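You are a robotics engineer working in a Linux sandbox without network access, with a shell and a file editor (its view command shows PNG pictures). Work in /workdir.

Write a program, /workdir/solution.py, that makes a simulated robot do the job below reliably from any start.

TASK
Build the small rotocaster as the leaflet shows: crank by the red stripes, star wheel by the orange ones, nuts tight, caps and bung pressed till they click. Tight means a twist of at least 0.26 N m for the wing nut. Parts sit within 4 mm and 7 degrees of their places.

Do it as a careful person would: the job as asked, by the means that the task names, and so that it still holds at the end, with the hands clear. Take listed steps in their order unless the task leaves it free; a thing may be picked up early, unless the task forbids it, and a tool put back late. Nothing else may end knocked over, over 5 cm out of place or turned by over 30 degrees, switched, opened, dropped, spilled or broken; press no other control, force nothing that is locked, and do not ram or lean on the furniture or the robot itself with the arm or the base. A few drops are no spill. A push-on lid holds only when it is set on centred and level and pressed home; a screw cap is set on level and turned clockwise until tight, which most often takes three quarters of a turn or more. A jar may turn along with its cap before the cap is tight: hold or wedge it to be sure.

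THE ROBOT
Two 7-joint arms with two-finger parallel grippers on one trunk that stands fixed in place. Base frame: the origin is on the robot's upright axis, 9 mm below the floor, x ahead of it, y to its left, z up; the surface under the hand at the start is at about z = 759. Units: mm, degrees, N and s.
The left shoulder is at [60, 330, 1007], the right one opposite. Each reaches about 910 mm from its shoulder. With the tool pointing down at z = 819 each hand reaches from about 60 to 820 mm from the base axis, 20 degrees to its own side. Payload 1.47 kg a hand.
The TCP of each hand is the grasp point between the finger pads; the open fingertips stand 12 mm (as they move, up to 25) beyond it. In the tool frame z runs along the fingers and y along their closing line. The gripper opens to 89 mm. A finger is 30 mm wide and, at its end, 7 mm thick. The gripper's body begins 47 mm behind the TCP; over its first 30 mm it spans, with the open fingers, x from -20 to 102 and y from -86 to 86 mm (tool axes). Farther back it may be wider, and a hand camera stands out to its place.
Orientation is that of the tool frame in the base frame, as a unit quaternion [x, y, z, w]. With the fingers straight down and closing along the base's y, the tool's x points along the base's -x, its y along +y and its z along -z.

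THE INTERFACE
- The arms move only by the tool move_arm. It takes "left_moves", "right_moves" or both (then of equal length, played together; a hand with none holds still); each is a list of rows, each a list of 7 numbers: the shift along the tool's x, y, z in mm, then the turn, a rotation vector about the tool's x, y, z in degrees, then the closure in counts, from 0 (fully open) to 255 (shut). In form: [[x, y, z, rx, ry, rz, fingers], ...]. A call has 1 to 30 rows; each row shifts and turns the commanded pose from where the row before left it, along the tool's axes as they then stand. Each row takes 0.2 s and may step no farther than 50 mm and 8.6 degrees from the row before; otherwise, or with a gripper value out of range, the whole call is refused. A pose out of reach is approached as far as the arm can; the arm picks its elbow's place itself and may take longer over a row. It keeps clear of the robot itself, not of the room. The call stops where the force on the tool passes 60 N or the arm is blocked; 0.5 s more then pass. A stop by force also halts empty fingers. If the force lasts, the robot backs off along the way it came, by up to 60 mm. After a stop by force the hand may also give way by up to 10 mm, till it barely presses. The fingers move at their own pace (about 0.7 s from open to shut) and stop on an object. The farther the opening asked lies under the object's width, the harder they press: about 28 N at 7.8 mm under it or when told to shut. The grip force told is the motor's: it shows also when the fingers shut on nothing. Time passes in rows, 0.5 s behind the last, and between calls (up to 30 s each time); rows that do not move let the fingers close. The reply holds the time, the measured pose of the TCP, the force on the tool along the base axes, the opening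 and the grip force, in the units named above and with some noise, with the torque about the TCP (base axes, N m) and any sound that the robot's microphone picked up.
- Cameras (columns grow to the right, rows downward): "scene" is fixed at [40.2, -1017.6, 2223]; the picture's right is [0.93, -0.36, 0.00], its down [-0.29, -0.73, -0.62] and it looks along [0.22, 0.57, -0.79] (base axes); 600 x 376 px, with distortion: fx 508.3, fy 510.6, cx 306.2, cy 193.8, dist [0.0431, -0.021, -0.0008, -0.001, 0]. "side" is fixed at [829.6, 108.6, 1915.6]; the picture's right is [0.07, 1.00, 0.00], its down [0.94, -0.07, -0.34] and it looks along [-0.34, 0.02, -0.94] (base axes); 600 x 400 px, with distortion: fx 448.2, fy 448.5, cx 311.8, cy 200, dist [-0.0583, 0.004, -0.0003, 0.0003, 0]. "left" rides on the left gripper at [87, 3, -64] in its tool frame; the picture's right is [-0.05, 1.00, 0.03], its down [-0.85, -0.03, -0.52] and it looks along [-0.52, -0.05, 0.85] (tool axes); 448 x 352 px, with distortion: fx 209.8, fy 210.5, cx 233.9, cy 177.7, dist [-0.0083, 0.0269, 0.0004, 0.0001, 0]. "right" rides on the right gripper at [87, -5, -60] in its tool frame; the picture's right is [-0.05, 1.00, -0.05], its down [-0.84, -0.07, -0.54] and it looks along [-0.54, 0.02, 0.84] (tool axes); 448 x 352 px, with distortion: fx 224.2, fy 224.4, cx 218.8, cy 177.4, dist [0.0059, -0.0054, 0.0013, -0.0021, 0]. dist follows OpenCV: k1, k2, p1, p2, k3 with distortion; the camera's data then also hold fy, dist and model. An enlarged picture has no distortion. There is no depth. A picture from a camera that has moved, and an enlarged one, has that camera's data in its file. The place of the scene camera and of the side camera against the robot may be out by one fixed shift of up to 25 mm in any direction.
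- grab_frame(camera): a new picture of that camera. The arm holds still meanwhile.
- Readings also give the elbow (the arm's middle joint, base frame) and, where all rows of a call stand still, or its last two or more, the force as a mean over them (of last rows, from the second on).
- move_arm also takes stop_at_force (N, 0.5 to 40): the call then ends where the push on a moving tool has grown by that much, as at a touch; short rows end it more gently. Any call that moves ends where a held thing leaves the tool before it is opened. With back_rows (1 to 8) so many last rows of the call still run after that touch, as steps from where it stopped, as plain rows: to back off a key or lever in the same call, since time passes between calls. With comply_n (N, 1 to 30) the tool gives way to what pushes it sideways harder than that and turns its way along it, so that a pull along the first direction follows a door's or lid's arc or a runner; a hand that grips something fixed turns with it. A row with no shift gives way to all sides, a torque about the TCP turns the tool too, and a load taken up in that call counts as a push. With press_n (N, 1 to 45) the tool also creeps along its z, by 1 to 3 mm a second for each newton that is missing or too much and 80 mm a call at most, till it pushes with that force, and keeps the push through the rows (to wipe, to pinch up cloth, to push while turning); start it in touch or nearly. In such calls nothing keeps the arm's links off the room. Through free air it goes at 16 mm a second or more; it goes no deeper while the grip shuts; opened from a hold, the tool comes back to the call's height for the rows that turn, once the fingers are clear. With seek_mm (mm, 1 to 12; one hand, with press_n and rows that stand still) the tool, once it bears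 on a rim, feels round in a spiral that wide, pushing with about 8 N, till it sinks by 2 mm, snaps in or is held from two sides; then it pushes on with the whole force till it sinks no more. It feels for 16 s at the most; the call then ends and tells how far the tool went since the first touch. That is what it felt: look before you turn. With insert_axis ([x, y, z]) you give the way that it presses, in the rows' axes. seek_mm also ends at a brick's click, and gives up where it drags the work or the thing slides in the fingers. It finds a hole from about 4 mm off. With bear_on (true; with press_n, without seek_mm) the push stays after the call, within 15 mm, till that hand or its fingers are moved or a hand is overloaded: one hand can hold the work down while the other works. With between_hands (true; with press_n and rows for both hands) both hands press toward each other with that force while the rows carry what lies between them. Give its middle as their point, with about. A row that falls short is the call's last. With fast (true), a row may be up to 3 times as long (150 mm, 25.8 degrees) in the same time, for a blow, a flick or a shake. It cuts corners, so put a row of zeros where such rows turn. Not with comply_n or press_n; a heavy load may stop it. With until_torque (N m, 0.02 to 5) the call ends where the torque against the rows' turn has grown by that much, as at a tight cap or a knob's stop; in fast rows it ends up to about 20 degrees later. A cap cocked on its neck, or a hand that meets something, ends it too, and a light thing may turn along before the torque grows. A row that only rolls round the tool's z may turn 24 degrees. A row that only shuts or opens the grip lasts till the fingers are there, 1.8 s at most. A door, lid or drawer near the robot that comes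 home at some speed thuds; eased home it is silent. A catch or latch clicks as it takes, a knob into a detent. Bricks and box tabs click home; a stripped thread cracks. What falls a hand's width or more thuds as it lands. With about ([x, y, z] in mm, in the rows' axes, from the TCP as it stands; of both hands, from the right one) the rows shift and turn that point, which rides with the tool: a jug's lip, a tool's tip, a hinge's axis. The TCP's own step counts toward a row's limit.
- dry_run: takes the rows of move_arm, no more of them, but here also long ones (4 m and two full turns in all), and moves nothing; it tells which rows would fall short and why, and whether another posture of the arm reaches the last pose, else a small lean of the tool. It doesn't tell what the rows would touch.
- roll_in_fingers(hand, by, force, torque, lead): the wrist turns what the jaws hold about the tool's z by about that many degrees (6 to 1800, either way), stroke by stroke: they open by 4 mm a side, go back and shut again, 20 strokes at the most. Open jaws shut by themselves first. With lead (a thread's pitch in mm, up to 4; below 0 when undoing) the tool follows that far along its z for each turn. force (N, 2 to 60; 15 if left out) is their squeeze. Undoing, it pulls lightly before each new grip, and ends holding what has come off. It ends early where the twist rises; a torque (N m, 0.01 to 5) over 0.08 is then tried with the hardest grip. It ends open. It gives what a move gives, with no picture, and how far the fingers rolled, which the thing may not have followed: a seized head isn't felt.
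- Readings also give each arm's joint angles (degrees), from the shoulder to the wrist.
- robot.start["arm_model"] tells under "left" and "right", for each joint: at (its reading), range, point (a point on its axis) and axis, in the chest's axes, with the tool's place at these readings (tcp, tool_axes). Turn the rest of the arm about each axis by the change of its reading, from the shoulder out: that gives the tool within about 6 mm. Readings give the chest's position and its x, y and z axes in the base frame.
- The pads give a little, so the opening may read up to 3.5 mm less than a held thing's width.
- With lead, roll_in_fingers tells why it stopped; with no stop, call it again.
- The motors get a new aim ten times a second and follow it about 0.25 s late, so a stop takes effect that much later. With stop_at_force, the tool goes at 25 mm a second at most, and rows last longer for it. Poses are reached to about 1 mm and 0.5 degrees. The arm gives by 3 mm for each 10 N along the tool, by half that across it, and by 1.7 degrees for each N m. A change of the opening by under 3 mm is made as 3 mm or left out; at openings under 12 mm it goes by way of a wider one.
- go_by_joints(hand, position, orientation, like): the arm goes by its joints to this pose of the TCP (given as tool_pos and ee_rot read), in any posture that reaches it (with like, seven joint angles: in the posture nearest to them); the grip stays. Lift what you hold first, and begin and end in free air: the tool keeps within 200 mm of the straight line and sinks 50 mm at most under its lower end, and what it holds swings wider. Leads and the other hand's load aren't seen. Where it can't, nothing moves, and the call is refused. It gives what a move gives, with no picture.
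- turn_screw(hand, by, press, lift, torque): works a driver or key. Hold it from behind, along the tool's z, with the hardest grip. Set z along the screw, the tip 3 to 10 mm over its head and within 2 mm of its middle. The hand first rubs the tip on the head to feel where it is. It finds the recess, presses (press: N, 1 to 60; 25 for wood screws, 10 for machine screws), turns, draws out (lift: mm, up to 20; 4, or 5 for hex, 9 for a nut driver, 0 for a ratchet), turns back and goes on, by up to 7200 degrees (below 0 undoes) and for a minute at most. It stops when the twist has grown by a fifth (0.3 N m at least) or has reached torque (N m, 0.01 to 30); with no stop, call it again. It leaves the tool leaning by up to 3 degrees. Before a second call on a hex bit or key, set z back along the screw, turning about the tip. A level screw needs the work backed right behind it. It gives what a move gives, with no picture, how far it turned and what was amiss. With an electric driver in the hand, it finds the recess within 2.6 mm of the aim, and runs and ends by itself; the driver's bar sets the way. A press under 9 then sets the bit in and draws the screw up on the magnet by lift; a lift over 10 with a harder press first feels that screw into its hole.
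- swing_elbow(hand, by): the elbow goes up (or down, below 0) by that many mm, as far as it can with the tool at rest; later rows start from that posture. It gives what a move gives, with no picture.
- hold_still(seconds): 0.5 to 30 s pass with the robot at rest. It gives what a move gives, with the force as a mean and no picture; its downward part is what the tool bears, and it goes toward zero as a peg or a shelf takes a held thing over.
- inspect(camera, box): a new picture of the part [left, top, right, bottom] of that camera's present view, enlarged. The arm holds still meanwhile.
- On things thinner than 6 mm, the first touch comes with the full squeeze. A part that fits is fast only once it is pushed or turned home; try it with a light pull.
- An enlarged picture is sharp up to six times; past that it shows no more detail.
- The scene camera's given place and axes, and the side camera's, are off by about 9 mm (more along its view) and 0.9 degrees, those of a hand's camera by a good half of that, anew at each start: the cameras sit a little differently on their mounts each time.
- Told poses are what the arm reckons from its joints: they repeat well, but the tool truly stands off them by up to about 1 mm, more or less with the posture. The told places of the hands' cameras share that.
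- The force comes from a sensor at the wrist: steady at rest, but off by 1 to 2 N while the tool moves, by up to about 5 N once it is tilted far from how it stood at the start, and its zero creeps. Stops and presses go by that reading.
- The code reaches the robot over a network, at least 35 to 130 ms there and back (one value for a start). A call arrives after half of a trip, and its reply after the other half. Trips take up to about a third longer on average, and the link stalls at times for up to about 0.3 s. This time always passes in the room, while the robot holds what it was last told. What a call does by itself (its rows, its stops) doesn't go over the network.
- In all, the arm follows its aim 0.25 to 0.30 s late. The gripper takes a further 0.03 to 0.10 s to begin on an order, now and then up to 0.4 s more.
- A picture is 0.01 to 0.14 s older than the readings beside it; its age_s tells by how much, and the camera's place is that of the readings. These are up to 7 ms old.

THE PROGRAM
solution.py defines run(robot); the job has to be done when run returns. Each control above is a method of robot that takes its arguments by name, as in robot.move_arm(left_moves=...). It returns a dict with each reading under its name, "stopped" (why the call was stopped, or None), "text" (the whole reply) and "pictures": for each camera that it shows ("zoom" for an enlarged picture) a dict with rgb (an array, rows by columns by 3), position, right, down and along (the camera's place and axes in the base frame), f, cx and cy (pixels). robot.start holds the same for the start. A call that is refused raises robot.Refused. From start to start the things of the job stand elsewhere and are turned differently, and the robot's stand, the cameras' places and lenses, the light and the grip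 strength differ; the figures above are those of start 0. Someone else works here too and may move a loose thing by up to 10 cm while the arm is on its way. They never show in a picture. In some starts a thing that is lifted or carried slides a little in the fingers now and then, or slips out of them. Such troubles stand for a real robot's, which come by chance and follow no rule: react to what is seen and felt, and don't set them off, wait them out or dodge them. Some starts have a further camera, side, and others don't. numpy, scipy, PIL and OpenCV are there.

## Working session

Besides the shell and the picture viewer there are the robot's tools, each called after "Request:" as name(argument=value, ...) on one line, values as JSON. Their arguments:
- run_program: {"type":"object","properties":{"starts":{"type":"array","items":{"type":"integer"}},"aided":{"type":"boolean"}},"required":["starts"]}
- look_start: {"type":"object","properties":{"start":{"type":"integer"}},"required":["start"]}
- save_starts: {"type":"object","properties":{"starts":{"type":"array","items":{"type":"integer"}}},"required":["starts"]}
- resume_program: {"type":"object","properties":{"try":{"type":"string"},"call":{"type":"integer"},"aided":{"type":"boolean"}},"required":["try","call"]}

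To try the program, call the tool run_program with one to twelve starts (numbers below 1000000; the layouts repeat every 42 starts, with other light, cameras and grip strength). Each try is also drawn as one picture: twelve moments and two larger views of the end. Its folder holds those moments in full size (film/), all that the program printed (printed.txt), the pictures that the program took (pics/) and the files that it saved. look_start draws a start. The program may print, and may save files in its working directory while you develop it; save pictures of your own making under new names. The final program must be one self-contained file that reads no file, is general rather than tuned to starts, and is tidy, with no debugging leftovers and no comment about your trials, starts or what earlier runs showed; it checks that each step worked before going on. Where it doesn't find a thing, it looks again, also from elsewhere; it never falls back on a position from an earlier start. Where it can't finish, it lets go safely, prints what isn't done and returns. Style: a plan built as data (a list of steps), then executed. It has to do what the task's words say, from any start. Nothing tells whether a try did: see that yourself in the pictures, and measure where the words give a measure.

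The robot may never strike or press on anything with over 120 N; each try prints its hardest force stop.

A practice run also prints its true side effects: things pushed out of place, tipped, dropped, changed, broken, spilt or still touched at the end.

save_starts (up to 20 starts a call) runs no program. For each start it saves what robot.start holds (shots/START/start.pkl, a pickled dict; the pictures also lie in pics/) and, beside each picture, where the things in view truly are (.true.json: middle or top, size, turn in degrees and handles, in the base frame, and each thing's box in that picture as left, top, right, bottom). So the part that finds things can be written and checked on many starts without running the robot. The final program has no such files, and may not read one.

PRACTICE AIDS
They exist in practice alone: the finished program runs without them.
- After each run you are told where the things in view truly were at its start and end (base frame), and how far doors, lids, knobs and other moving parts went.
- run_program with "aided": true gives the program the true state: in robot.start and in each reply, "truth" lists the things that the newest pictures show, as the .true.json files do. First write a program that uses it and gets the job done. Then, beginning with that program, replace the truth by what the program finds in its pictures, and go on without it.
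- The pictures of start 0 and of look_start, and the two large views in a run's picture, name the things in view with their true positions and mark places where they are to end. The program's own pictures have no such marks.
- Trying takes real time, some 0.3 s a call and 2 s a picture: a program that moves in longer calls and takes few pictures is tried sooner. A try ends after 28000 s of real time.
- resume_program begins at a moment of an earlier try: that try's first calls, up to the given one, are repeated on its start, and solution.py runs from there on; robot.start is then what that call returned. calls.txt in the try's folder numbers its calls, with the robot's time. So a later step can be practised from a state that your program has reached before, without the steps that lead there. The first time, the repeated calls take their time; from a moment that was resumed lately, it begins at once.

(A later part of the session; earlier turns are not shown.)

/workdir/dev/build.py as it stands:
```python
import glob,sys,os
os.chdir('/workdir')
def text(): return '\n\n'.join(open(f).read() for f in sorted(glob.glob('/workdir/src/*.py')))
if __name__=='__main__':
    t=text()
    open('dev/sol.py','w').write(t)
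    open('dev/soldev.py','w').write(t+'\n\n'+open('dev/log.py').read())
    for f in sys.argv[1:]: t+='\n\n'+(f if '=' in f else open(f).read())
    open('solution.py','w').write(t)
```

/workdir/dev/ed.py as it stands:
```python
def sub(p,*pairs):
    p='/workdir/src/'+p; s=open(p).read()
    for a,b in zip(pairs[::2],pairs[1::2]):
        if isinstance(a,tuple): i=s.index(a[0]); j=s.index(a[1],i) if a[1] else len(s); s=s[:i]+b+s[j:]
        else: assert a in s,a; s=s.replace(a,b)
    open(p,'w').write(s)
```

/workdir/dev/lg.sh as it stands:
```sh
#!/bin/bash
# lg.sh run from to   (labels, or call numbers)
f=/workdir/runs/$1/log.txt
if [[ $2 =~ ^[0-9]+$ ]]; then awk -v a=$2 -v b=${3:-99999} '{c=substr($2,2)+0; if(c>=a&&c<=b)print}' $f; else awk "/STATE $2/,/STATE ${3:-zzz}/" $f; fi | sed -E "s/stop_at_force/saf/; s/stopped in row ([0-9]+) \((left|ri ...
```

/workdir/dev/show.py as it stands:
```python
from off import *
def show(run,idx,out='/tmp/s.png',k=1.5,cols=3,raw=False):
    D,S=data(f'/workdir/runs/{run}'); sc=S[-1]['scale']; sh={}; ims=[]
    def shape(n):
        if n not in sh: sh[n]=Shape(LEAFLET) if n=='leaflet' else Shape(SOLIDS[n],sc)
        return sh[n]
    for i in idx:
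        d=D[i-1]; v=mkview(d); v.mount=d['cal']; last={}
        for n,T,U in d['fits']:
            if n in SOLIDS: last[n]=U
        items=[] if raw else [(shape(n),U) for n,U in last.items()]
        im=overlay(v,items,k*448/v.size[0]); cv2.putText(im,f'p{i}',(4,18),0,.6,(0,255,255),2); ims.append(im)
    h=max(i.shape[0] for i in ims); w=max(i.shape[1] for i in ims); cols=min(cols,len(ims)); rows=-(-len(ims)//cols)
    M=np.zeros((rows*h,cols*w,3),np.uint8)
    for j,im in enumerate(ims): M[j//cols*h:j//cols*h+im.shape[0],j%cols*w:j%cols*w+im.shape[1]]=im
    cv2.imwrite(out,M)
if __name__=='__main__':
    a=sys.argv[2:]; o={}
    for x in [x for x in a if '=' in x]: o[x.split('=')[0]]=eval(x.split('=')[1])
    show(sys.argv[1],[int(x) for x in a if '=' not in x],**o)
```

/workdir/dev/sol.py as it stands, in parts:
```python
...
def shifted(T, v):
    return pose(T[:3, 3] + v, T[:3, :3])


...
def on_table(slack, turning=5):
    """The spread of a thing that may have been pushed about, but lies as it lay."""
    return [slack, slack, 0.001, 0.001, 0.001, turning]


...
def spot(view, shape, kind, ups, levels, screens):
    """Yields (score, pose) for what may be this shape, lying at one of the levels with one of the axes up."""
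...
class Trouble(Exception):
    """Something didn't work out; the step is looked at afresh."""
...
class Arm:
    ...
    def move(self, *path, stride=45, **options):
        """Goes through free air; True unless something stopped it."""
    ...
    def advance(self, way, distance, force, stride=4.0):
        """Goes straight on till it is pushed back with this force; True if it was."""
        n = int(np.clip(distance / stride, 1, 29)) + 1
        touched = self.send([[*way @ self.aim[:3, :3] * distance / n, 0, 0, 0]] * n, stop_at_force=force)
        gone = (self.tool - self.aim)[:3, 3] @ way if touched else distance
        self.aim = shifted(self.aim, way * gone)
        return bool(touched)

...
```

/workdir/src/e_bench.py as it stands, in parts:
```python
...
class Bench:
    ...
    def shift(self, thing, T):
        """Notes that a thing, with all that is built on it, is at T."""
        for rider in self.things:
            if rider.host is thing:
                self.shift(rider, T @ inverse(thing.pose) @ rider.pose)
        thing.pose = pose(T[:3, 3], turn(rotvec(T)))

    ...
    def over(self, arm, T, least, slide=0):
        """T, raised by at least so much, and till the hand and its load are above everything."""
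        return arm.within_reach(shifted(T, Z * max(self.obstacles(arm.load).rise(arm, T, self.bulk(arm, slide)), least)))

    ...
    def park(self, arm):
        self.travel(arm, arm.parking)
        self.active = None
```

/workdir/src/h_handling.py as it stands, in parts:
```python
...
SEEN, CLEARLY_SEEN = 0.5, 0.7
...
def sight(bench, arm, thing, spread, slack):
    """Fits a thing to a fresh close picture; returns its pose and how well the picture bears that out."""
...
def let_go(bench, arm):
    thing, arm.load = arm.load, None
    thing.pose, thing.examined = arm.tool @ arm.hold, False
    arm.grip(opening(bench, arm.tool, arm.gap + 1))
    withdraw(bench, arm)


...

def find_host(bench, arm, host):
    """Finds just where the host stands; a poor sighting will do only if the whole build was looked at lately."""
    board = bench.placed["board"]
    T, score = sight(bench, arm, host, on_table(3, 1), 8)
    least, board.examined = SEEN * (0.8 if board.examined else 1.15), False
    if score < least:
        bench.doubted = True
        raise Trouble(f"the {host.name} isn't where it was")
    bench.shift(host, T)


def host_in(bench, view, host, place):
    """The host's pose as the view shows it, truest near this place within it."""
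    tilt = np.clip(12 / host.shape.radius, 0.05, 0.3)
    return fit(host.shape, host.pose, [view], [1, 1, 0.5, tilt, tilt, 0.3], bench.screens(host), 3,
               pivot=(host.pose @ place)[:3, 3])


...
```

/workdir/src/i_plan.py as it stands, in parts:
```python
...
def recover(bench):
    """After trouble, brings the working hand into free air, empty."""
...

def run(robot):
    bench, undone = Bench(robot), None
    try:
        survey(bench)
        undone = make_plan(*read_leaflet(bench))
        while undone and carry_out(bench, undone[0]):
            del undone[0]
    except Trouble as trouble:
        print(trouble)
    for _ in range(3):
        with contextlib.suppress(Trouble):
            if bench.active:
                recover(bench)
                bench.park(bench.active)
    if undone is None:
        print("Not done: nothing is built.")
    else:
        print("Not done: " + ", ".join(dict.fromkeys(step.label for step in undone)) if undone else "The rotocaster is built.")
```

View /tmp/s.png

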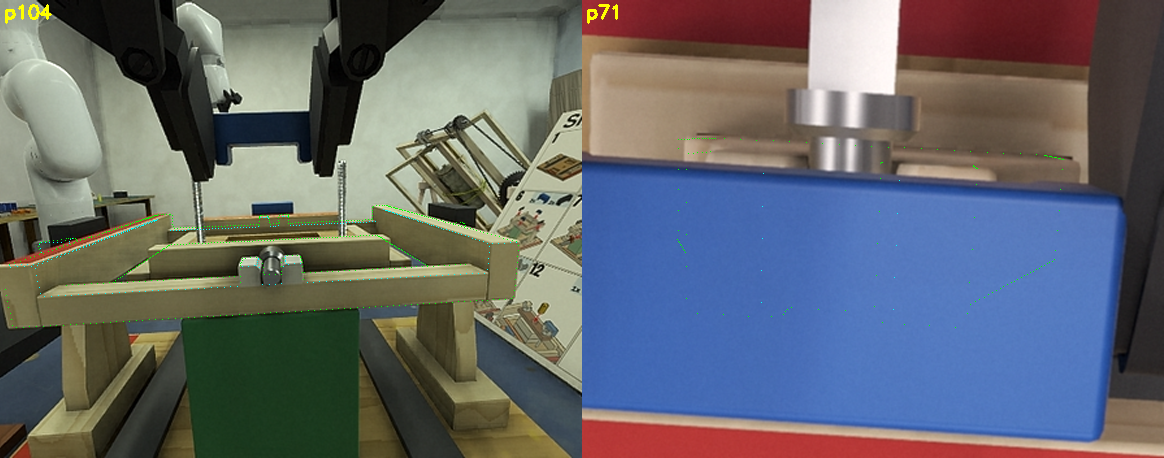

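```bash
cd /workdir; for k in 11 13 15; do echo == $k; dev/lg.sh 027_start$k bung | grep -E "hand bung|SHORT|CHECK|take" | cut -c1-140; done; cat src/hh_finishing.py
```

```text
== 11
[c963 p155] take bung right .92 [0, 0] w 18.91 [730. -471. 790.]
[c976 p157] hand bung [1.7 .1 .3] [. -.1 .] sup .84
[c981 p159] hand bung [.1 . -.1] [-. -.1 .] sup .83
[c991 p159] SHORT 5.07
[c994 p160] hand bung [-. -. -.] [-. -.1 .] sup .91
[c998 p161] CHECK [1.3 -.4 7.2 -.1 -1.7 -.]
[c1013 p162] CHECK [. .3 -.1 .2 1.6 -.]
== 13
[c984 p159] take bung right 4.26 [15, 15] w 18.6 [738. -472. 784.]
[c996 p161] hand bung [-.1 .2 -.4] [.2 -.5 .] sup .89
[c1001 p163] hand bung [.1 -. -.1] [.1 -.1 .] sup .83
[c1006 p163] SHORT 6.67
[c1009 p164] hand bung [-. -. -.] [. -.1 .] sup .85
[c1013 p165] CHECK [-.1 -. 6.7 -.4 -.1 .]
[c1030 p166] CHECK [.2 -.1 .5 -.6 .8 -.]
== 15
[c1059 p166] take bung right 2.03 [0, 0] w 19.02 [743. -448. 792.]
[c1072 p168] hand bung [-.6 -.6 2.1] [.3 -6.8 .] sup .62
[c1077 p170] hand bung [.1 .2 .1] [. -.1 .] sup .51
[c1083 p170] SHORT 9.27
[c1087 p171] hand bung [.4 -.2 -1.7] [-.2 5. -.] sup .79
[c1091 p171] SHORT 10.04
[c1095 p172] hand bung [-. -. .] [. -.3 -.] sup .8
[c1101 p172] SHORT 10.16
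[c1105 p173] hand bung [-. -. -.] [. -.3 -.] sup .8
[c1112 p173] SHORT 5.41
[c1115 p174] hand bung [-.2 . .1] [-. -.3 -.] sup .9
[c1119 p175] CHECK [.5 -.2 6.7 .5 -2.5 .]
[c1138 p176] CHECK [-.1 .3 .2 -1.6 -.4 -.]
# ---------------------------------------------------------------------------
# Making parts fast, and checking them
# ---------------------------------------------------------------------------

TIGHT = 0.26  # N m
PITCH, STUD_END = 1.0, 9  # the studs' thread, and how far they stand over the batten
JUST_CLEAR = 1.2  # how far over the batten a nut is run down to
WINGS_FREE = 50  # the opening at which the fingers pass round a nut's wings


def offset_from_place(thing, host_pose):
    """How a thing is shifted and turned off its place, in the host's axes; a round one's place turns with it."""
    within = inverse(host_pose) @ thing.pose
    if thing.name in ("wing nut", "bung", "peg"):
        thing.place = pose(thing.place[:3, 3], turn(Z * heading(within[:3, 0])))
    return min((twist_between(thing.place, T) for T in alike(thing, within)), key=np.linalg.norm)


def check(bench, step, proud=0):
    """Looks whether the part sits in its place, or at most `proud` mm short of it, and notes where it is."""
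    thing, host = bench.placed[step.label], bench.placed[step.host]

    def measure(host_pose):
        shift, tilt = offset_from_place(thing, host_pose).reshape(2, 3)
        excused = step.way * np.clip(shift @ step.way, -proud, 0)
        return excused, shift - excused, np.linalg.norm(tilt)

    view, screens = bench.active.look(thing.corners, 1.8), bench.screens(thing)
    spread = np.repeat([1.5, min(80 / thing.shape.radius, 2)], 3)
    excused = measure(host.pose)[0]
    starts = host.pose @ shifted(thing.place, excused), thing.pose
    fits = [fit(thing.shape, T, [view], spread, screens, 5) for T in starts]
    borne = [support(thing.shape, T, [view], screens) for T in fits]
    thing.pose = fits[int(borne[1] > borne[0] + 0.15)]
    excused, shift, tilt = measure(host_in(bench, view, host, thing.place))
    if max(borne) < SEEN or np.linalg.norm(shift) > 4 or tilt > 5:
        if thing.fast:
            thing.pose = starts[0]
            return
        seen = examine(bench, thing) > CREDIBLE
        excused, shift, tilt = measure(host.pose)
        if not seen or np.linalg.norm(shift) > 5 or tilt > 6.5:
            thing.host, thing.astray, bench.doubted = None, not seen, True
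            del bench.placed[step.label]
            raise Trouble(f"the {thing.name} doesn't sit in its place")
    play = np.array(step.play)
    thing.pose = host.pose @ shifted(thing.place, excused + np.clip(shift, -play, play))


def release(bench, step, proud=0):
    if bench.active.load:
        let_go(bench, bench.active)
        check(bench, step, proud)


def press_home(bench, step):
    """Presses on the part with the shut fingers till it clicks."""
    thing = bench.placed[step.label]
    thing.fast |= any("snap" in arm.heard for arm in bench.arms)
    release(bench, step, 0 if thing.fast else FINISHES[step.finish].proud)
    if thing.fast:
        return
    top, poses = carry(thing.pose, Z * thing.shape.vertices[:, 2].max()), []
    for yaw, lean, axis in itertools.product(range(0, 360, 90), (0, -10, 10, -20, 20), (X, Y)):
        R = tool_axes(heading(thing.pose[:3, 0]) + yaw) @ turn(axis * lean)
        tip = [*-np.sign(R[2, :2].round(2)) * (14, 6), tip_reach(0)]
        poses.append(pose(top - R @ tip, R))
    arm, T = easiest(bench, poses, 0, thing)
    arm.set_gap(0)
    bench.travel(arm, bench.over(arm, T, 20))
    arm.grip(0)
    arm.settle(shifted(T, Z * 8), Z * 20, -Z)
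    arm.tare()
    arm.advance(-Z, 13, 4, 1.5)
    for force, rock in [(12, 0), (20, 0), (28, 0), (36, 0), (45, 0), (45, 1.5), (45, 3), (53, 0)]:
        if "snap" not in arm.heard:
            arm.press(-Z, force, [shifted(arm.yielded(-Z), rock * aside) for aside in (X, Y, -X, -Y, 0 * Z)])
    arm.ease(-Z)
    arm.move(shifted(arm.aim, Z * 15), stride=5)
    arm.set_gap(60)
    withdraw(bench, arm)
    thing.fast = "snap" in arm.heard
    check(bench, step)
    if not thing.fast:
        bench.placed.pop(step.label).host = None
        raise Trouble(f"the {thing.name} didn't click")


def nut_height(nut):
    """How far the nut stands above the batten."""
    return (nut.pose - nut.host.pose @ nut.place)[2, 3]


def at_wings(bench, nut, yaw):
    """The tool's pose for holding the nut's wings, turned about as the yaw says."""
    wings = heading(nut.pose[:3, 0])
    return pose(nut.pose[:3, 3] + Z * (13 * bench.scale + tip_reach(3)), tool_axes(yaw + wrap(2 * (wings - yaw)) / 2))


def shut_on_wings(arm):
    arm.tare()
    arm.grip(0)
    if not 1.5 < arm.gap < 5.5:
        raise Trouble("the fingers missed the nut's wings")


def open_from_wings(arm):
    arm.move(arm.tool, stride=3)
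    arm.grip(WINGS_FREE)


@contextlib.contextmanager
def holding_nut(bench, step):
    """Has a hand hold the step's nut on its stud, and let go of it afterward."""
    arm, nut = bench.active, bench.placed[step.label]
    if not arm.load:
        arm, T = easiest(bench, [at_wings(bench, nut, yaw) for yaw in (0, 180)], WINGS_FREE, nut)
        arm.set_gap(WINGS_FREE)
        bench.travel(arm, bench.over(arm, T, 35))
        find_host(bench, arm, nut.host)
        check(bench, step, STUD_END)
        T = at_wings(bench, nut, heading(T[:3, 0]))
        arm.settle(shifted(T, Z * 12), Z * 25, -Z)
        if arm.advance(-Z, 12, 5):
            raise Trouble("the fingers met something on their way round the nut")
    try:
        if not arm.load:
            shut_on_wings(arm)
        arm.load = None
        yield nut
    finally:
        open_from_wings(arm)
    withdraw(bench, arm)
    check(bench, step, STUD_END)


def twist(bench, nut, by, pace, **options):
    """Turns the nut clockwise, leaning on it lightly, stroke by stroke; True if that was stopped."""
    arm, sense = bench.active, np.sign(by)
    while by * sense > 2:
        room = arm.room_to_roll(sense)
        if room < min(abs(by), 15):
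            open_from_wings(arm)
            T = at_wings(bench, nut, heading(arm.tool[:3, 0]))
            arm.move(*[shifted(T, Z) @ pose(R=turn(-Z * sense * back)) for back in (0, 90, 180)])
            arm.move(T @ pose(R=turn(Z * 180)))
            shut_on_wings(arm)
            room += 180
        stroke, centre = min(abs(by), room, 28 * pace), nut.pose[:3, 3]
        turns = np.linspace(0, sense * stroke, int(np.ceil(stroke / pace)) + 1)[1:]
        stopped = arm.press(-Z, 4, [pose(centre, turn(-Z * a)) @ shifted(arm.aim, -centre) for a in turns], 2, **options)
        sunk = sense * (room - arm.room_to_roll(sense)) * PITCH / 360
        nut.pose, by = pose(centre - Z * sunk, turn(Z * heading(arm.tool[:3, 0]))), by - turns[-1]
        if stopped:
            return True
    return False


def screw_down(bench, step, torque=-np.inf, back_off=0):
    """Runs the nut down till it is just clear of the batten, and then on till it resists with this torque."""
    with holding_nut(bench, step) as nut:
        arm, gently = bench.active, True
        for _ in range(3):
            if nut_height(nut) > JUST_CLEAR + 1:
                twist(bench, nut, 360 * (nut_height(nut) - JUST_CLEAR) / PITCH, 8, until_torque=0.25)
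        if nut_height(nut) > JUST_CLEAR + 2.5:
            raise Trouble("the nut doesn't run down its stud")
        for count in itertools.count():
            if arm.twist >= torque:
                break
            if count > 90 or nut_height(nut) < -3:
                raise Trouble("the nut doesn't get tight")
            stopped = twist(bench, nut, 4.5, 1.2) if gently else twist(bench, nut, 36, 3, until_torque=0.15)
            gently = stopped or arm.twist > 0.08
        nut.fast |= torque > TIGHT
        twist(bench, nut, -back_off, 8)


# How a part is made fast, how hard it is nudged into its place before, and how proud of that it may stand then.
# One nut alone tips the batten: so the first is only run down, and the second backed off from its first touch,
# before they are tightened in turn.
Finish = collections.namedtuple("Finish", "action nudge proud")
FINISHES = {"set": Finish(release, 7, 2), "push": Finish(release, 7, 2.5),
            "click": Finish(press_home, 6, 3.8), "plug": Finish(press_home, 8, 7),
            "run down": Finish(screw_down, 4, 8),
            "touch down": Finish(functools.partial(screw_down, torque=0.45 * TIGHT, back_off=80), 4, 8),
            "tighten": Finish(functools.partial(screw_down, torque=1.5 * TIGHT), 4, 8)}
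```

```bash
cd /workdir/dev && cat > e.py <<'EOF'
from ed import sub
sub('h_handling.py',
('def find_host(','def host_in('),'''def find_host(bench, arm, host):
    """Finds just where the host stands; a poor sighting will do only if the whole build was looked at lately."""
    board, start = bench.placed["board"], arm.aim
    least, board.examined = SEEN * (0.8 if board.examined else 1.15), False
    T, score = sight(bench, arm, host, on_table(3, 1), 8)
    if score < least:
        arm.move(bench.over(arm, shifted(start, start[:3, 0] * 35), 55))
        T, score = max((T, score), sight(bench, arm, host, on_table(3, 1), 8), key=lambda entry: entry[1])
        arm.move(start)
    if score < least:
        bench.doubted = True
        raise Trouble(f"the {host.name} isn't where it was")
    bench.shift(host, T)


''')
sub('i_plan.py',
('    for _ in range(3):\n        with contextlib','    if undone is None'),'    stand_back(bench)\n',
'def run(robot):','''def stand_back(bench):
    """Leaves the hands empty and out of the way; a load that can't be put aside is set down on the spot."""
    for last_try in (False, False, True):
        arm = bench.active
        with contextlib.suppress(Trouble):
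            if arm and arm.load and last_try:
                arm.advance(-Z, arm.aim[2, 3] - bench.table, 3)
                let_go(bench, arm)
            if arm:
                recover(bench)
                bench.park(arm)


def run(robot):''')
EOF
python3 e.py; cd ..; python3 dev/build.py dev/log.py "_LIMIT=12000"; cd dev; cat plan_all.py; (timeout 550 python3 plan_all.py 3 12 18 > /tmp/a.txt 2>&1 & timeout 550 python3 plan_all.py 11 13 26:6 > /tmp/b.txt 2>&1; wait); cat /tmp/a.txt /tmp/b.txt | cut -c1-400
```

```text
from pl import *
def truthbench(k):
    b=fakebench(k); tr=truth(k); bt=tr[0]; b.scale=bt['size'][0]/340; b.table=bt['foot_top_z'][0]
    for t in tr:
        sh=b.shape(t['name']); R=turn(Z*t['yaw'])@turn(X*90*(t['tilt']>45)); T=pose(np.array(t['centre'])-R@sh.middle,R)
        if t['name']=='board': T[2,3]=b.table
        elif t['foot_top_z'][0]<b.table+3: T[2,3]+=b.table-carry(T,sh.vertices)[:,2].min()
        b.add(t['name'],T)
    b.placed['board']=b.things[0]; u=sorted(b.named('upright'),key=lambda t:t.middle[1]); d=unit(u[1].middle-u[0].middle)
    r=b.add('rack',pose([*(u[0].middle-30*b.scale*d)[:2],b.table],turn(Z*heading(d)))); b.add('bung',r.pose@b.sized(IN_RACK[2][1]))
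    P=cell_points(0); b.bare=np.float32((P[...,0]>230)&(P[...,0]<1000)&(abs(P[...,1])<720))
    b.add('leaflet',pose([max(750,carry(b.things[0].pose,b.things[0].shape.vertices)[:,0].max()+40),b.things[0].middle[1]+60,b.table]))
    b.caps=("blue cap","black cap")[::1 if k%2 else -1]
    return b
if __name__=='__main__':
  for k in sys.argv[1:]:
    b=load(*map(int,k.split(':')),'peg')[0] if ':' in k else truthbench(int(k)); o=[]; t0=time.time()
    for s in make_plan(*b.caps):
        if s.label in b.placed: continue
        host=b.placed[s.host]; goal=host.pose@b.sized(s.at)
        if all(t.host for t in b.named(s.part)): b.placed[s.label]=b.add(s.part,goal); b.placed[s.label].host=host; continue
        t1=time.time(); r,t=plan(b,s.label,False)
        ln=lambda p,T:round(angle((T@inverse(p.hold))[:3,2],-Z))
        d=lambda p:f"{p.arm.side[0]}{p.cost:.0f}({ln(p,p.start)},{ln(p,p.goal)})".replace('(0,0)','')
        if not r or route_cost(r)>9: o.append(f"{s.part[:3]}:"+('>'.join(map(d,r)) or 'NONE')+f'[{time.time()-t1:.0f}s]')
        t=t or [t for t in b.named(s.part) if not t.host][0]
        t.pose,t.host=goal,host; b.placed[s.label]=t
        if r: b.active=r[-1].arm
    print(k,round(time.time()-t0),' '.join(o),flush=True)
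3 10 bla:r23(52,38)[1s] bla:r2>l25(52,38)[5s]
12 19 out:l1(8,8)>l1[6s] bla:r21(52,38)[0s] blu:r2>r23(60,30)[5s]
18 16 blu:r24(45,45)[1s] blu:r8(8,8)>r23(60,30)>r1[12s]
11 32 blu:r29(30,60)[0s] blu:r8(15,15)>r24(60,30)>r2(8,8)[12s] bla:r2>l21(52,38)[6s] sta:r3(8,8)>l3[11s]
13 49 blu:r11(30,30)[2s] bla:r2>r25(60,30)>l3(8,8)[26s] bla:r2>l21(60,30)[6s] cra:r1>l0[2s] sta:r11(38,38)[8s]
26:6 49 bla:r2>r27(60,30)>l2[27s] bla:r2>r20(38,52)[6s] blu:r3>l21(52,38)[11s] blu:r25(53,38)[0s] win:r7(23,22)>r1[1s]
```

Request:
run_program(starts=[3,12,14,16,17,18,1,5])

```text
start 3: the program ran to its end; ended at 1699 s after 1081 calls; force stops 0; side effects: none; picture: runs/028_start3/film.png
truly, at the start (base frame, mm): caster base board middle [459.0, 39.0, 764.0], turned -7.0 degrees; upright middle [691.0, -285.0, 818.0], turned 175.0 degrees; frame rest middle [305.0, 370.0, 799.0], turned -97.0 degrees; upright middle [685.0, -341.0, 818.0], turned 175.0 degrees; frame rest middle [455.0, 379.0, 799.0], turned 126.0 degrees; striker peg middle [536.0, -431.0, 766.0], turned 38.0 degrees; outer frame middle [700.0, 437.0, 757.0], turned 63.0 degrees; inner frame middle [464.0, 249.0, 776.0], turned 85.0 degrees; star wheel middle [771.0, -408.0, 764.0], turned 103.0 degrees; crank middle [489.0, -181.0, 752.0], turned 95.0 degrees; lower mould half middle [380.0, -652.0, 757.0], turned 37.0 degrees; upper mould half middle [721.0, -121.0, 754.0], turned -43.0 degrees; clamp batten middle [480.0, -285.0, 749.0], turned -98.0 degrees; black bearing cap middle [396.0, -306.0, 751.0], turned 133.0 degrees; black bearing cap middle [553.0, -369.0, 751.0], turned 22.0 degrees; blue bearing cap middle [605.0, -403.0, 753.0], turned -93.0 degrees
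truly, at the end (base frame, mm): caster base board middle [456.0, 41.0, 764.0], turned -7.0 degrees; upright middle [335.0, 55.0, 819.0], turned -97.0 degrees; frame rest middle [464.0, 105.0, 808.0], turned -7.0 degrees; upright middle [577.0, 28.0, 819.0], turned 83.0 degrees; frame rest middle [448.0, -22.0, 808.0], turned -7.0 degrees; striker peg middle [476.0, 40.0, 772.0], turned 25.0 degrees; outer frame middle [465.0, 41.0, 876.0], turned -7.0 degrees; inner frame middle [454.0, 33.0, 895.0], turned -7.0 degrees; star wheel middle [445.0, -50.0, 880.0], turned 173.0 degrees; crank middle [610.0, -1.0, 878.0], turned -7.0 degrees; lower mould half middle [456.0, 42.0, 881.0], turned -6.0 degrees; upper mould half middle [456.0, 41.0, 899.0], turned 173.0 degrees; clamp batten middle [456.0, 42.0, 914.0], turned 174.0 degrees; black bearing cap middle [335.0, 55.0, 887.0], turned 84.0 degrees; black bearing cap middle [577.0, 28.0, 887.0], turned 84.0 degrees; blue bearing cap middle [447.0, -31.0, 887.0], turned -6.0 degrees
c1081 The rotocaster is built.
c1081 real 2473 cpu 122 pics 167

start 12: the program ran to its end; ended at 1721 s after 1074 calls; force stops 0; side effects: none; picture: runs/028_start12/film.png
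truly, at the start (base frame, mm): caster base board middle [543.0, -115.0, 763.0], turned 53.0 degrees; upright middle [699.0, -402.0, 821.0], turned 157.0 degrees; frame rest middle [363.0, 376.0, 801.0], turned 57.0 degrees; upright middle [675.0, -458.0, 821.0], turned 157.0 degrees; frame rest middle [527.0, 489.0, 801.0], turned 9.0 degrees; striker peg middle [286.0, -272.0, 765.0], turned 30.0 degrees; outer frame middle [862.0, 297.0, 755.0], turned -145.0 degrees; inner frame middle [557.0, 266.0, 776.0], turned -108.0 degrees; star wheel middle [730.0, -559.0, 763.0], turned -73.0 degrees; crank middle [315.0, -619.0, 750.0], turned 37.0 degrees; lower mould half middle [391.0, -570.0, 755.0], turned 46.0 degrees; upper mould half middle [461.0, -383.0, 752.0], turned 87.0 degrees; clamp batten middle [392.0, -375.0, 746.0], turned -83.0 degrees; black bearing cap middle [541.0, -406.0, 748.0], turned -92.0 degrees; black bearing cap middle [574.0, -432.0, 751.0], turned -107.0 degrees; blue bearing cap middle [484.0, -517.0, 748.0], turned -105.0 degrees
truly, at the end (base frame, mm): caster base board middle [543.0, -115.0, 763.0], turned 53.0 degrees; upright middle [464.0, -220.0, 822.0], turned 143.0 degrees; frame rest middle [488.0, -73.0, 810.0], turned 53.0 degrees; upright middle [622.0, -9.0, 822.0], turned -37.0 degrees; frame rest middle [597.0, -156.0, 810.0], turned -127.0 degrees; striker peg middle [555.0, -97.0, 772.0], turned -74.0 degrees; outer frame middle [550.0, -106.0, 885.0], turned 53.0 degrees; inner frame middle [552.0, -121.0, 905.0], turned 53.0 degrees; star wheel middle [624.0, -175.0, 888.0], turned -127.0 degrees; crank middle [668.0, 7.0, 887.0], turned 53.0 degrees; lower mould half middle [543.0, -115.0, 890.0], turned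 -127.0 degrees; upper mould half middle [544.0, -115.0, 910.0], turned -128.0 degrees; clamp batten middle [543.0, -114.0, 926.0], turned 52.0 degrees; black bearing cap middle [464.0, -220.0, 896.0], turned 142.0 degrees; black bearing cap middle [622.0, -9.0, 896.0], turned -38.0 degrees; blue bearing cap middle [480.0, -67.0, 896.0], turned 53.0 degrees
c1067 The rotocaster is built.
c1067 real 2597 cpu 122 pics 165

start 14: the program ran to its end; ended at 2169 s after 1349 calls; force stops 0; side effects: none; picture: runs/028_start14/film.png
truly, at the start (base frame, mm): caster base board middle [545.0, -109.0, 768.0], turned -85.0 degrees; upright middle [720.0, -404.0, 824.0], turned 168.0 degrees; frame rest middle [473.0, 396.0, 805.0], turned -35.0 degrees; upright middle [707.0, -461.0, 824.0], turned 168.0 degrees; frame rest middle [593.0, 290.0, 805.0], turned 75.0 degrees; striker peg middle [333.0, -370.0, 770.0], turned -2.0 degrees; outer frame middle [816.0, 367.0, 760.0], turned 65.0 degrees; inner frame middle [398.0, 235.0, 781.0], turned 179.0 degrees; star wheel middle [598.0, -478.0, 768.0], turned -19.0 degrees; crank middle [440.0, -686.0, 755.0], turned -42.0 degrees; lower mould half middle [326.0, -225.0, 760.0], turned 145.0 degrees; upper mould half middle [386.0, -524.0, 757.0], turned -73.0 degrees; clamp batten middle [436.0, -394.0, 752.0], turned 165.0 degrees; black bearing cap middle [299.0, -411.0, 753.0], turned 118.0 degrees; black bearing cap middle [496.0, -463.0, 753.0], turned -41.0 degrees; blue bearing cap middle [619.0, -401.0, 753.0], turned 130.0 degrees
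truly, at the end (base frame, mm): caster base board middle [546.0, -108.0, 768.0], turned -85.0 degrees; upright middle [535.0, 19.0, 825.0], turned -175.0 degrees; frame rest middle [479.0, -113.0, 814.0], turned 95.0 degrees; upright middle [557.0, -236.0, 825.0], turned -175.0 degrees; frame rest middle [613.0, -102.0, 814.0], turned 95.0 degrees; striker peg middle [547.0, -130.0, 777.0], turned -77.0 degrees; outer frame middle [546.0, -118.0, 886.0], turned -85.0 degrees; inner frame middle [534.0, -109.0, 906.0], turned -85.0 degrees; star wheel middle [443.0, -117.0, 890.0], turned 95.0 degrees; crank middle [534.0, -277.0, 888.0], turned -85.0 degrees; lower mould half middle [544.0, -108.0, 891.0], turned -85.0 degrees; upper mould half middle [544.0, -108.0, 911.0], turned 95.0 degrees; clamp batten middle [545.0, -109.0, 926.0], turned -85.0 degrees; black bearing cap middle [557.0, -236.0, 897.0], turned -174.0 degrees; black bearing cap middle [535.0, 19.0, 897.0], turned 6.0 degrees; blue bearing cap middle [469.0, -114.0, 897.0], turned 94.0 degrees
c372 red-side upright's cap: the black cap isn't where it was
c545 orange-side frame cap: the outer frame isn't where it was
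c856 crank: the crank won't go in
c1349 The rotocaster is built.
c1349 real 3007 cpu 162 pics 220

start 16: the program ran to its end; ended at 2014 s after 1257 calls; force stops 0; side effects: none; picture: runs/028_start16/film.png
truly, at the start (base frame, mm): caster base board middle [494.0, 109.0, 772.0], turned -2.0 degrees; upright middle [698.0, -180.0, 831.0], turned -169.0 degrees; frame rest middle [277.0, 487.0, 811.0], turned 45.0 degrees; upright middle [710.0, -241.0, 831.0], turned -169.0 degrees; frame rest middle [353.0, 622.0, 811.0], turned -88.0 degrees; striker peg middle [713.0, -436.0, 774.0], turned -109.0 degrees; outer frame middle [635.0, 527.0, 764.0], turned -96.0 degrees; inner frame middle [391.0, 361.0, 785.0], turned -85.0 degrees; star wheel middle [629.0, -412.0, 772.0], turned -118.0 degrees; crank middle [444.0, -233.0, 759.0], turned 163.0 degrees; lower mould half middle [501.0, -455.0, 763.0], turned -145.0 degrees; upper mould half middle [563.0, -131.0, 761.0], turned -132.0 degrees; clamp batten middle [412.0, -319.0, 754.0], turned 172.0 degrees; black bearing cap middle [601.0, -388.0, 760.0], turned 100.0 degrees; black bearing cap middle [530.0, -278.0, 760.0], turned -120.0 degrees; blue bearing cap middle [380.0, -257.0, 756.0], turned 152.0 degrees
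truly, at the end (base frame, mm): caster base board middle [495.0, 109.0, 772.0], turned -2.0 degrees; upright middle [630.0, 104.0, 832.0], turned -92.0 degrees; frame rest middle [498.0, 180.0, 820.0], turned -2.0 degrees; upright middle [360.0, 114.0, 832.0], turned -92.0 degrees; frame rest middle [492.0, 38.0, 820.0], turned -2.0 degrees; striker peg middle [518.0, 108.0, 781.0], turned -96.0 degrees; outer frame middle [507.0, 109.0, 896.0], turned -2.0 degrees; inner frame middle [495.0, 100.0, 918.0], turned -2.0 degrees; star wheel middle [492.0, 7.0, 900.0], turned -2.0 degrees; crank middle [671.0, 76.0, 898.0], turned -2.0 degrees; lower mould half middle [496.0, 111.0, 902.0], turned 178.0 degrees; upper mould half middle [496.0, 111.0, 922.0], turned -3.0 degrees; clamp batten middle [495.0, 110.0, 939.0], turned -3.0 degrees; black bearing cap middle [360.0, 114.0, 908.0], turned 88.0 degrees; black bearing cap middle [630.0, 104.0, 908.0], turned -92.0 degrees; blue bearing cap middle [499.0, 191.0, 908.0], turned -2.0 degrees
c288 outer frame: the outer frame isn't where it was
c315 outer frame: the outer frame met something on its way down
c1163 bung: the bung didn't click
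c1257 The rotocaster is built.
c1257 real 2940 cpu 166 pics 208

start 17: the program ran to its end; ended at 2219 s after 1298 calls; force stops 0; side effects: none; picture: runs/028_start17/film.png
truly, at the start (base frame, mm): caster base board middle [603.0, -72.0, 773.0], turned -5.0 degrees; upright middle [742.0, -258.0, 830.0], turned -167.0 degrees; frame rest middle [486.0, 505.0, 810.0], turned -100.0 degrees; upright middle [755.0, -316.0, 830.0], turned -167.0 degrees; frame rest middle [314.0, 436.0, 810.0], turned 60.0 degrees; striker peg middle [490.0, -666.0, 775.0], turned -164.0 degrees; outer frame middle [663.0, 307.0, 766.0], turned -85.0 degrees; inner frame middle [446.0, 275.0, 786.0], turned -178.0 degrees; star wheel middle [700.0, -487.0, 773.0], turned -82.0 degrees; crank middle [378.0, -624.0, 761.0], turned 38.0 degrees; lower mould half middle [516.0, -573.0, 765.0], turned -63.0 degrees; upper mould half middle [539.0, -408.0, 763.0], turned -153.0 degrees; clamp batten middle [360.0, -55.0, 757.0], turned -139.0 degrees; blue bearing cap middle [639.0, -469.0, 759.0], turned -70.0 degrees; blue bearing cap middle [603.0, -268.0, 759.0], turned 150.0 degrees; black bearing cap middle [650.0, -549.0, 759.0], turned -37.0 degrees
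truly, at the end (base frame, mm): caster base board middle [603.0, -72.0, 773.0], turned -5.0 degrees; upright middle [731.0, -83.0, 831.0], turned -95.0 degrees; frame rest middle [597.0, -139.0, 819.0], turned -6.0 degrees; upright middle [474.0, -62.0, 831.0], turned 85.0 degrees; frame rest middle [608.0, -5.0, 819.0], turned -5.0 degrees; outer frame middle [617.0, -65.0, 893.0], turned -9.0 degrees; inner frame middle [605.0, -74.0, 913.0], turned -9.0 degrees; star wheel middle [700.0, -487.0, 773.0], turned -82.0 degrees; crank middle [378.0, -624.0, 761.0], turned 38.0 degrees; lower mould half middle [516.0, -573.0, 765.0], turned -63.0 degrees; upper mould half middle [539.0, -408.0, 763.0], turned -153.0 degrees; clamp batten middle [360.0, -55.0, 757.0], turned -139.0 degrees; blue bearing cap middle [733.0, -81.0, 907.0], turned 86.0 degrees; blue bearing cap middle [482.0, -65.0, 905.0], turned 81.0 degrees; black bearing cap middle [650.0, -549.0, 759.0], turned -37.0 degrees; black bearing cap middle [664.0, -359.0, 759.0], turned 12.0 degrees
c386 inner frame: the inner frame doesn't sit in its place
c573 inner frame: the inner frame won't go in
c930 plain-side upright's cap: the blue cap won't go in
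c1056 plain-side upright's cap: the blue cap doesn't sit in its place
c1064 plain-side upright's cap: no blue cap lies so that it can be taken
c1163 plain-side upright's cap: no blue cap lies so that it can be taken
c1207 plain-side upright's cap: no blue cap lies so that it can be taken
c1251 plain-side upright's cap: no blue cap lies so that it can be taken
c1295 plain-side upright's cap: no blue cap lies so that it can be taken
c1298 Not done: plain-side upright's cap, orange-side frame cap, plain-side frame cap, crank, star wheel, lower mould, upper mould, batten, first wing nut, second wing nut, bung
c1298 real 2515 cpu 384 pics 290

start 18: the program ran to its end; ended at 1787 s after 1095 calls; force stops 0; side effects: none; picture: runs/028_start18/film.png
truly, at the start (base frame, mm): caster base board middle [534.0, -38.0, 773.0], turned -91.0 degrees; upright middle [746.0, -306.0, 835.0], turned 176.0 degrees; frame rest middle [367.0, 429.0, 814.0], turned -60.0 degrees; upright middle [741.0, -371.0, 835.0], turned 176.0 degrees; frame rest middle [512.0, 434.0, 814.0], turned -149.0 degrees; striker peg middle [292.0, -554.0, 775.0], turned -42.0 degrees; outer frame middle [724.0, 431.0, 765.0], turned 147.0 degrees; inner frame middle [439.0, 269.0, 787.0], turned 4.0 degrees; star wheel middle [601.0, -427.0, 773.0], turned 126.0 degrees; crank middle [387.0, -657.0, 759.0], turned 96.0 degrees; lower mould half middle [385.0, -518.0, 764.0], turned -66.0 degrees; upper mould half middle [440.0, -397.0, 761.0], turned -150.0 degrees; clamp batten middle [298.0, -190.0, 755.0], turned 127.0 degrees; blue bearing cap middle [602.0, -345.0, 757.0], turned 16.0 degrees; blue bearing cap middle [288.0, -319.0, 757.0], turned -132.0 degrees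; black bearing cap middle [599.0, -280.0, 760.0], turned -70.0 degrees
truly, at the end (base frame, mm): caster base board middle [534.0, -38.0, 773.0], turned -91.0 degrees; upright middle [533.0, -178.0, 836.0], turned 179.0 degrees; frame rest middle [608.0, -38.0, 823.0], turned 89.0 degrees; upright middle [536.0, 103.0, 836.0], turned 179.0 degrees; frame rest middle [461.0, -36.0, 823.0], turned 89.0 degrees; striker peg middle [534.0, -61.0, 782.0], turned -131.0 degrees; outer frame middle [534.0, -48.0, 903.0], turned -91.0 degrees; inner frame middle [522.0, -37.0, 925.0], turned -91.0 degrees; star wheel middle [427.0, -36.0, 906.0], turned -91.0 degrees; crank middle [504.0, -220.0, 905.0], turned -91.0 degrees; lower mould half middle [534.0, -36.0, 908.0], turned -90.0 degrees; upper mould half middle [534.0, -36.0, 929.0], turned 90.0 degrees; clamp batten middle [534.0, -38.0, 947.0], turned -90.0 degrees; blue bearing cap middle [533.0, -178.0, 915.0], turned 179.0 degrees; blue bearing cap middle [536.0, 103.0, 915.0], turned 1.0 degrees; black bearing cap middle [450.0, -36.0, 915.0], turned -90.0 degrees
c1033 bung: the bung doesn't sit in its place
c1095 The rotocaster is built.
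c1095 real 2565 cpu 131 pics 173

start 1: the program ran to its end; ended at 1695 s after 1040 calls; force stops 1, the hardest at 60 N; side effects: none; picture: runs/028_start1/film.png
truly, at the start (base frame, mm): caster base board middle [493.0, 49.0, 780.0], turned -176.0 degrees; upright middle [761.0, -223.0, 842.0], turned 167.0 degrees; frame rest middle [283.0, 529.0, 821.0], turned -141.0 degrees; upright middle [747.0, -286.0, 842.0], turned 167.0 degrees; frame rest middle [384.0, 608.0, 821.0], turned 81.0 degrees; striker peg middle [276.0, -259.0, 782.0], turned -90.0 degrees; outer frame middle [629.0, 454.0, 772.0], turned -178.0 degrees; inner frame middle [355.0, 375.0, 794.0], turned 16.0 degrees; star wheel middle [733.0, -350.0, 800.0], turned 77.0 degrees; crank middle [433.0, -187.0, 767.0], turned -134.0 degrees; lower mould half middle [478.0, -514.0, 772.0], turned 158.0 degrees; upper mould half middle [659.0, -547.0, 769.0], turned 8.0 degrees; clamp batten middle [371.0, -364.0, 763.0], turned -169.0 degrees; black bearing cap middle [562.0, -234.0, 768.0], turned -59.0 degrees; black bearing cap middle [335.0, -277.0, 765.0], turned 166.0 degrees; blue bearing cap middle [627.0, -267.0, 765.0], turned -7.0 degrees
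truly, at the end (base frame, mm): caster base board middle [494.0, 49.0, 780.0], turned -176.0 degrees; upright middle [633.0, 57.0, 843.0], turned -86.0 degrees; frame rest middle [499.0, -24.0, 831.0], turned -176.0 degrees; upright middle [354.0, 40.0, 843.0], turned -86.0 degrees; frame rest middle [490.0, 122.0, 831.0], turned -176.0 degrees; striker peg middle [470.0, 47.0, 790.0], turned 32.0 degrees; outer frame middle [484.0, 48.0, 910.0], turned -177.0 degrees; inner frame middle [495.0, 60.0, 932.0], turned -177.0 degrees; star wheel middle [489.0, 155.0, 913.0], turned -176.0 degrees; crank middle [311.0, 66.0, 912.0], turned -177.0 degrees; lower mould half middle [495.0, 48.0, 915.0], turned 4.0 degrees; upper mould half middle [495.0, 48.0, 936.0], turned -176.0 degrees; clamp batten middle [495.0, 49.0, 954.0], turned 3.0 degrees; black bearing cap middle [354.0, 40.0, 922.0], turned -87.0 degrees; black bearing cap middle [633.0, 57.0, 922.0], turned -87.0 degrees; blue bearing cap middle [490.0, 133.0, 922.0], turned 3.0 degrees
c527 crank: the crank isn't where it was
c1040 The rotocaster is built.
c1040 real 2399 cpu 125 pics 165

start 5: the program ran to its end; ended at 1846 s after 1093 calls; force stops 0; side effects: none; picture: runs/028_start5/film.png
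truly, at the start (base frame, mm): caster base board middle [527.0, 69.0, 774.0], turned -103.0 degrees; upright middle [705.0, -199.0, 830.0], turned -178.0 degrees; frame rest middle [360.0, 587.0, 811.0], turned 93.0 degrees; upright middle [708.0, -257.0, 830.0], turned -178.0 degrees; frame rest middle [462.0, 592.0, 811.0], turned 164.0 degrees; striker peg middle [467.0, -423.0, 776.0], turned -9.0 degrees; outer frame middle [763.0, 518.0, 767.0], turned 110.0 degrees; inner frame middle [377.0, 336.0, 787.0], turned -126.0 degrees; star wheel middle [710.0, -316.0, 792.0], turned 92.0 degrees; crank middle [290.0, -422.0, 762.0], turned -116.0 degrees; lower mould half middle [358.0, -497.0, 766.0], turned -64.0 degrees; upper mould half middle [521.0, -328.0, 764.0], turned 61.0 degrees; clamp batten middle [333.0, -306.0, 758.0], turned -1.0 degrees; blue bearing cap middle [430.0, -280.0, 760.0], turned 109.0 degrees; blue bearing cap middle [340.0, -120.0, 760.0], turned 102.0 degrees; black bearing cap middle [476.0, -216.0, 760.0], turned -51.0 degrees
truly, at the end (base frame, mm): caster base board middle [528.0, 69.0, 774.0], turned -103.0 degrees; upright middle [557.0, 191.0, 831.0], turned 167.0 degrees; frame rest middle [592.0, 54.0, 819.0], turned -104.0 degrees; upright middle [499.0, -54.0, 831.0], turned -13.0 degrees; frame rest middle [464.0, 84.0, 819.0], turned -103.0 degrees; outer frame middle [525.0, 57.0, 891.0], turned -103.0 degrees; inner frame middle [518.0, 69.0, 910.0], turned -103.0 degrees; star wheel middle [435.0, 89.0, 894.0], turned 76.0 degrees; crank middle [464.0, -87.0, 892.0], turned -103.0 degrees; lower mould half middle [528.0, 67.0, 896.0], turned 77.0 degrees; upper mould half middle [528.0, 67.0, 915.0], turned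 -103.0 degrees; clamp batten middle [528.0, 67.0, 930.0], turned 77.0 degrees; blue bearing cap middle [498.0, -54.0, 901.0], turned 167.0 degrees; blue bearing cap middle [557.0, 192.0, 901.0], turned -14.0 degrees; black bearing cap middle [600.0, 50.0, 901.0], turned -104.0 degrees; black bearing cap middle [453.0, 85.0, 901.0], turned 77.0 degrees
c372 plain-side upright's cap: the fingers missed the blue cap
c384 plain-side upright's cap: the blue cap isn't where it was
c1093 The rotocaster is built.
c1093 real 2594 cpu 192 pics 177
```

```bash
cd /workdir; ls runs | tail -9; dev/lg.sh 028_start17 0 400 | grep -E "BEAR|surveyed|STATE|hand |host |sight|SHORT|CHECK|take|PRINT|examine" | cut -c1-150 | tail -62
```

```text
027_start3
028_start1
028_start12
028_start14
028_start16
028_start17
028_start18
028_start3
028_start5
[c221 p69] host board [-.6 . .2] [. . .] sup .91
[c221 p69] CHECK [-1. -. -.5 .1 .2 .3]
[c221 p69] == STATE red-side upright
[c221 p69] take upright right 5.76 [22, 23] w 14.75 [742. -259. 829.]
[c226 p70] sight upright [2.1 .4 .9] [.3 -. -.8] sup .77
[c235 p71] hand upright [-1.2 .3 .3] [.5 .3 .1] sup .79
[c236 p72] sight board [1.7 .6 .7] [-.1 -. .1] sup .76
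[c240 p73] hand upright [.8 .4 -.3] [.2 -.5 .1] sup .88
[c240 p73] host board [.2 .7 -.3] [. -. -.] sup .87
[c244 p73] SHORT -.41
[c247 p74] hand upright [.8 .2 .2] [-.1 1.1 .] sup .78
[c247 p74] host board [.4 .9 -.5] [. -. .1] sup .91
[c251 p75] host board [-.3 .7 -.6] [.1 . -.1] sup .91
[c251 p75] CHECK [.1 .9 -.2 -.1 .3 -.]
[c251 p75] == STATE plain-side upright
[c251 p75] take upright right .67 [7, 7] w 14.75 [755. -316. 829.]
[c254 p76] sight upright [1.9 .1 .2] [.1 . -1.1] sup .86
[c263 p77] hand upright [-.9 .6 .1] [.2 -. .1] sup .78
[c264 p78] sight board [1.8 -.9 .2] [-. . .1] sup .78
[c268 p79] hand upright [.9 .1 .2] [.2 .6 .] sup .78
[c268 p79] host board [.8 .4 -.5] [. -. .1] sup .92
[c273 p79] SHORT 31.28
[c277 p80] hand upright [.7 .4 -.1] [-.1 -.1 .] sup .82
[c277 p80] host board [1. .5 -.4] [. -. .1] sup .9
[c283 p80] SHORT 32.71
[c287 p81] hand upright [-.2 . -1.7] [. -1.4 -.1] sup .8
[c287 p81] host board [1. .3 -.6] [. -. .1] sup .9
[c293 p81] SHORT 34.74
[c297 p82] hand upright [.1 . -.1] [-. -.2 -.] sup .82
[c297 p82] host board [.9 .1 -.7] [. -. .1] sup .93
[c307 p82] SHORT 1.21
[c310 p83] hand upright [.3 -.1 -.1] [-.2 .1 -.] sup .64
[c310 p83] host board [1.7 .6 -.3] [. -. .2] sup .77
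[c314 p84] host board [-.3 .3 -.5] [.1 -. -.] sup .92
[c314 p84] CHECK [1.2 -1. -1.3 -.1 -1. -.3]
[c314 p84] == STATE outer frame
[c314 p84] take outer frame left .86 [0, 0] w 13.96 [663. 306. 765.]
[c318 p85] sight outer frame [-.2 .1 -.] [-. . .] sup .87
[c329 p86] hand outer frame [-.8 . .8] [.1 .2 .2] sup .86
[c330 p87] sight board [-.4 -2.4 .] [-. -. -.4] sup .78
[c334 p88] hand outer frame [-.1 .1 .1] [-. -. -.] sup .81
[c334 p88] host board [-.1 .4 .4] [. . .1] sup .8
[c338 p88] SHORT .28
[c341 p89] hand outer frame [-. . -.] [-. -.1 .] sup .82
[c341 p89] host board [-.2 .1 .3] [. . .1] sup .83
[c345 p90] host board [-.2 .2 .4] [. . .1] sup .85
[c345 p90] CHECK [.4 .3 .2 -.1 . .]
[c345 p90] == STATE inner frame
[c345 p90] take inner frame right 3.17 [0, 0] w 11.9 [447. 274. 785.]
[c352 p91] sight inner frame [1.3 -1.1 .] [. . .3] sup .7
[c361 p92] hand inner frame [1.1 1.3 -.9] [.3 -.7 .4] sup .92
[c362 p93] sight outer frame [-.9 2.6 .] [. -. .5] sup .72
[c366 p94] hand inner frame [-. . .] [. .1 .1] sup .93
[c366 p94] host outer frame [.6 -.6 .] [. -. -.2] sup .62
[c372 p94] SHORT .61
[c375 p95] hand inner frame [-. . -.2] [.1 -.1 .] sup .89
[c375 p95] host outer frame [.5 -.2 1.3] [-.1 .1 -.2] sup .91
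[c379 p96] host outer frame [-1.2 .6 .1] [-. . -.1] sup .54
[c386 p99] examine inner frame .48 [604. -73.4 921.5] [-. .04 1.]
[c386 p99] PRINT inner frame: the inner frame doesnt sit in its place
[c394 p102] take inner frame right 2.42 [2, 0] w 11.9 [604. -73. 921.]
[c397 p103] sight inner frame [.7 1. -.] [. -. -.2] sup .72
```

```bash
cd /workdir; dev/lg.sh 028_start17 0 200 | grep -E "BEAR|surveyed"; dev/lg.sh 028_start17 366 379 | cut -c1-170; cd dev; python3 show.py 028_start17 94 95 96 97 98 99 k=1.2
```

```text
[c58 p24] BEARINGS False .98 [601.99 -72.76 751.3] [3.8 3.7 .9 .4 .4 .1] [.2 . 1.2 .9 -.4 .6]
[c112 p48] BEARINGS True .98 [602.12 -72.78 751.3] [3.7 3.9 1. .4 .4 .] [-.1 -.9 1.5 .8 -.4 .5]
[c112 p48] surveyed .98 751.3 []
[c366 p94] hand inner frame [-. . .] [. .1 .1] sup .93
[c366 p94] host outer frame [.6 -.6 .] [. -. -.2] sup .62
[c371 p94] r {saf: 3} TOUCH [581.2 -18.1 911.8] F [.1 . .5] M [.01 -.02 -.02] g 11.9
[c372 p94] r {p6} [581.2 -18.2 911.7] F [-1.2 -.3 5.1] M [-.08 .01 .] g 11.9
[c372 p94] SHORT .61
[c373 p94] r {p1} [581. -18.5 912.1] F [.2 . -.6] M [.08 .05 .] g 11.9
[c375 p95] hand inner frame [-. . -.2] [.1 -.1 .] sup .89
[c375 p95] host outer frame [.5 -.2 1.3] [-.1 .1 -.2] sup .91
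[c375 p95] (state)
[c379 p96] host outer frame [-1.2 .6 .1] [-. . -.1] sup .54
```

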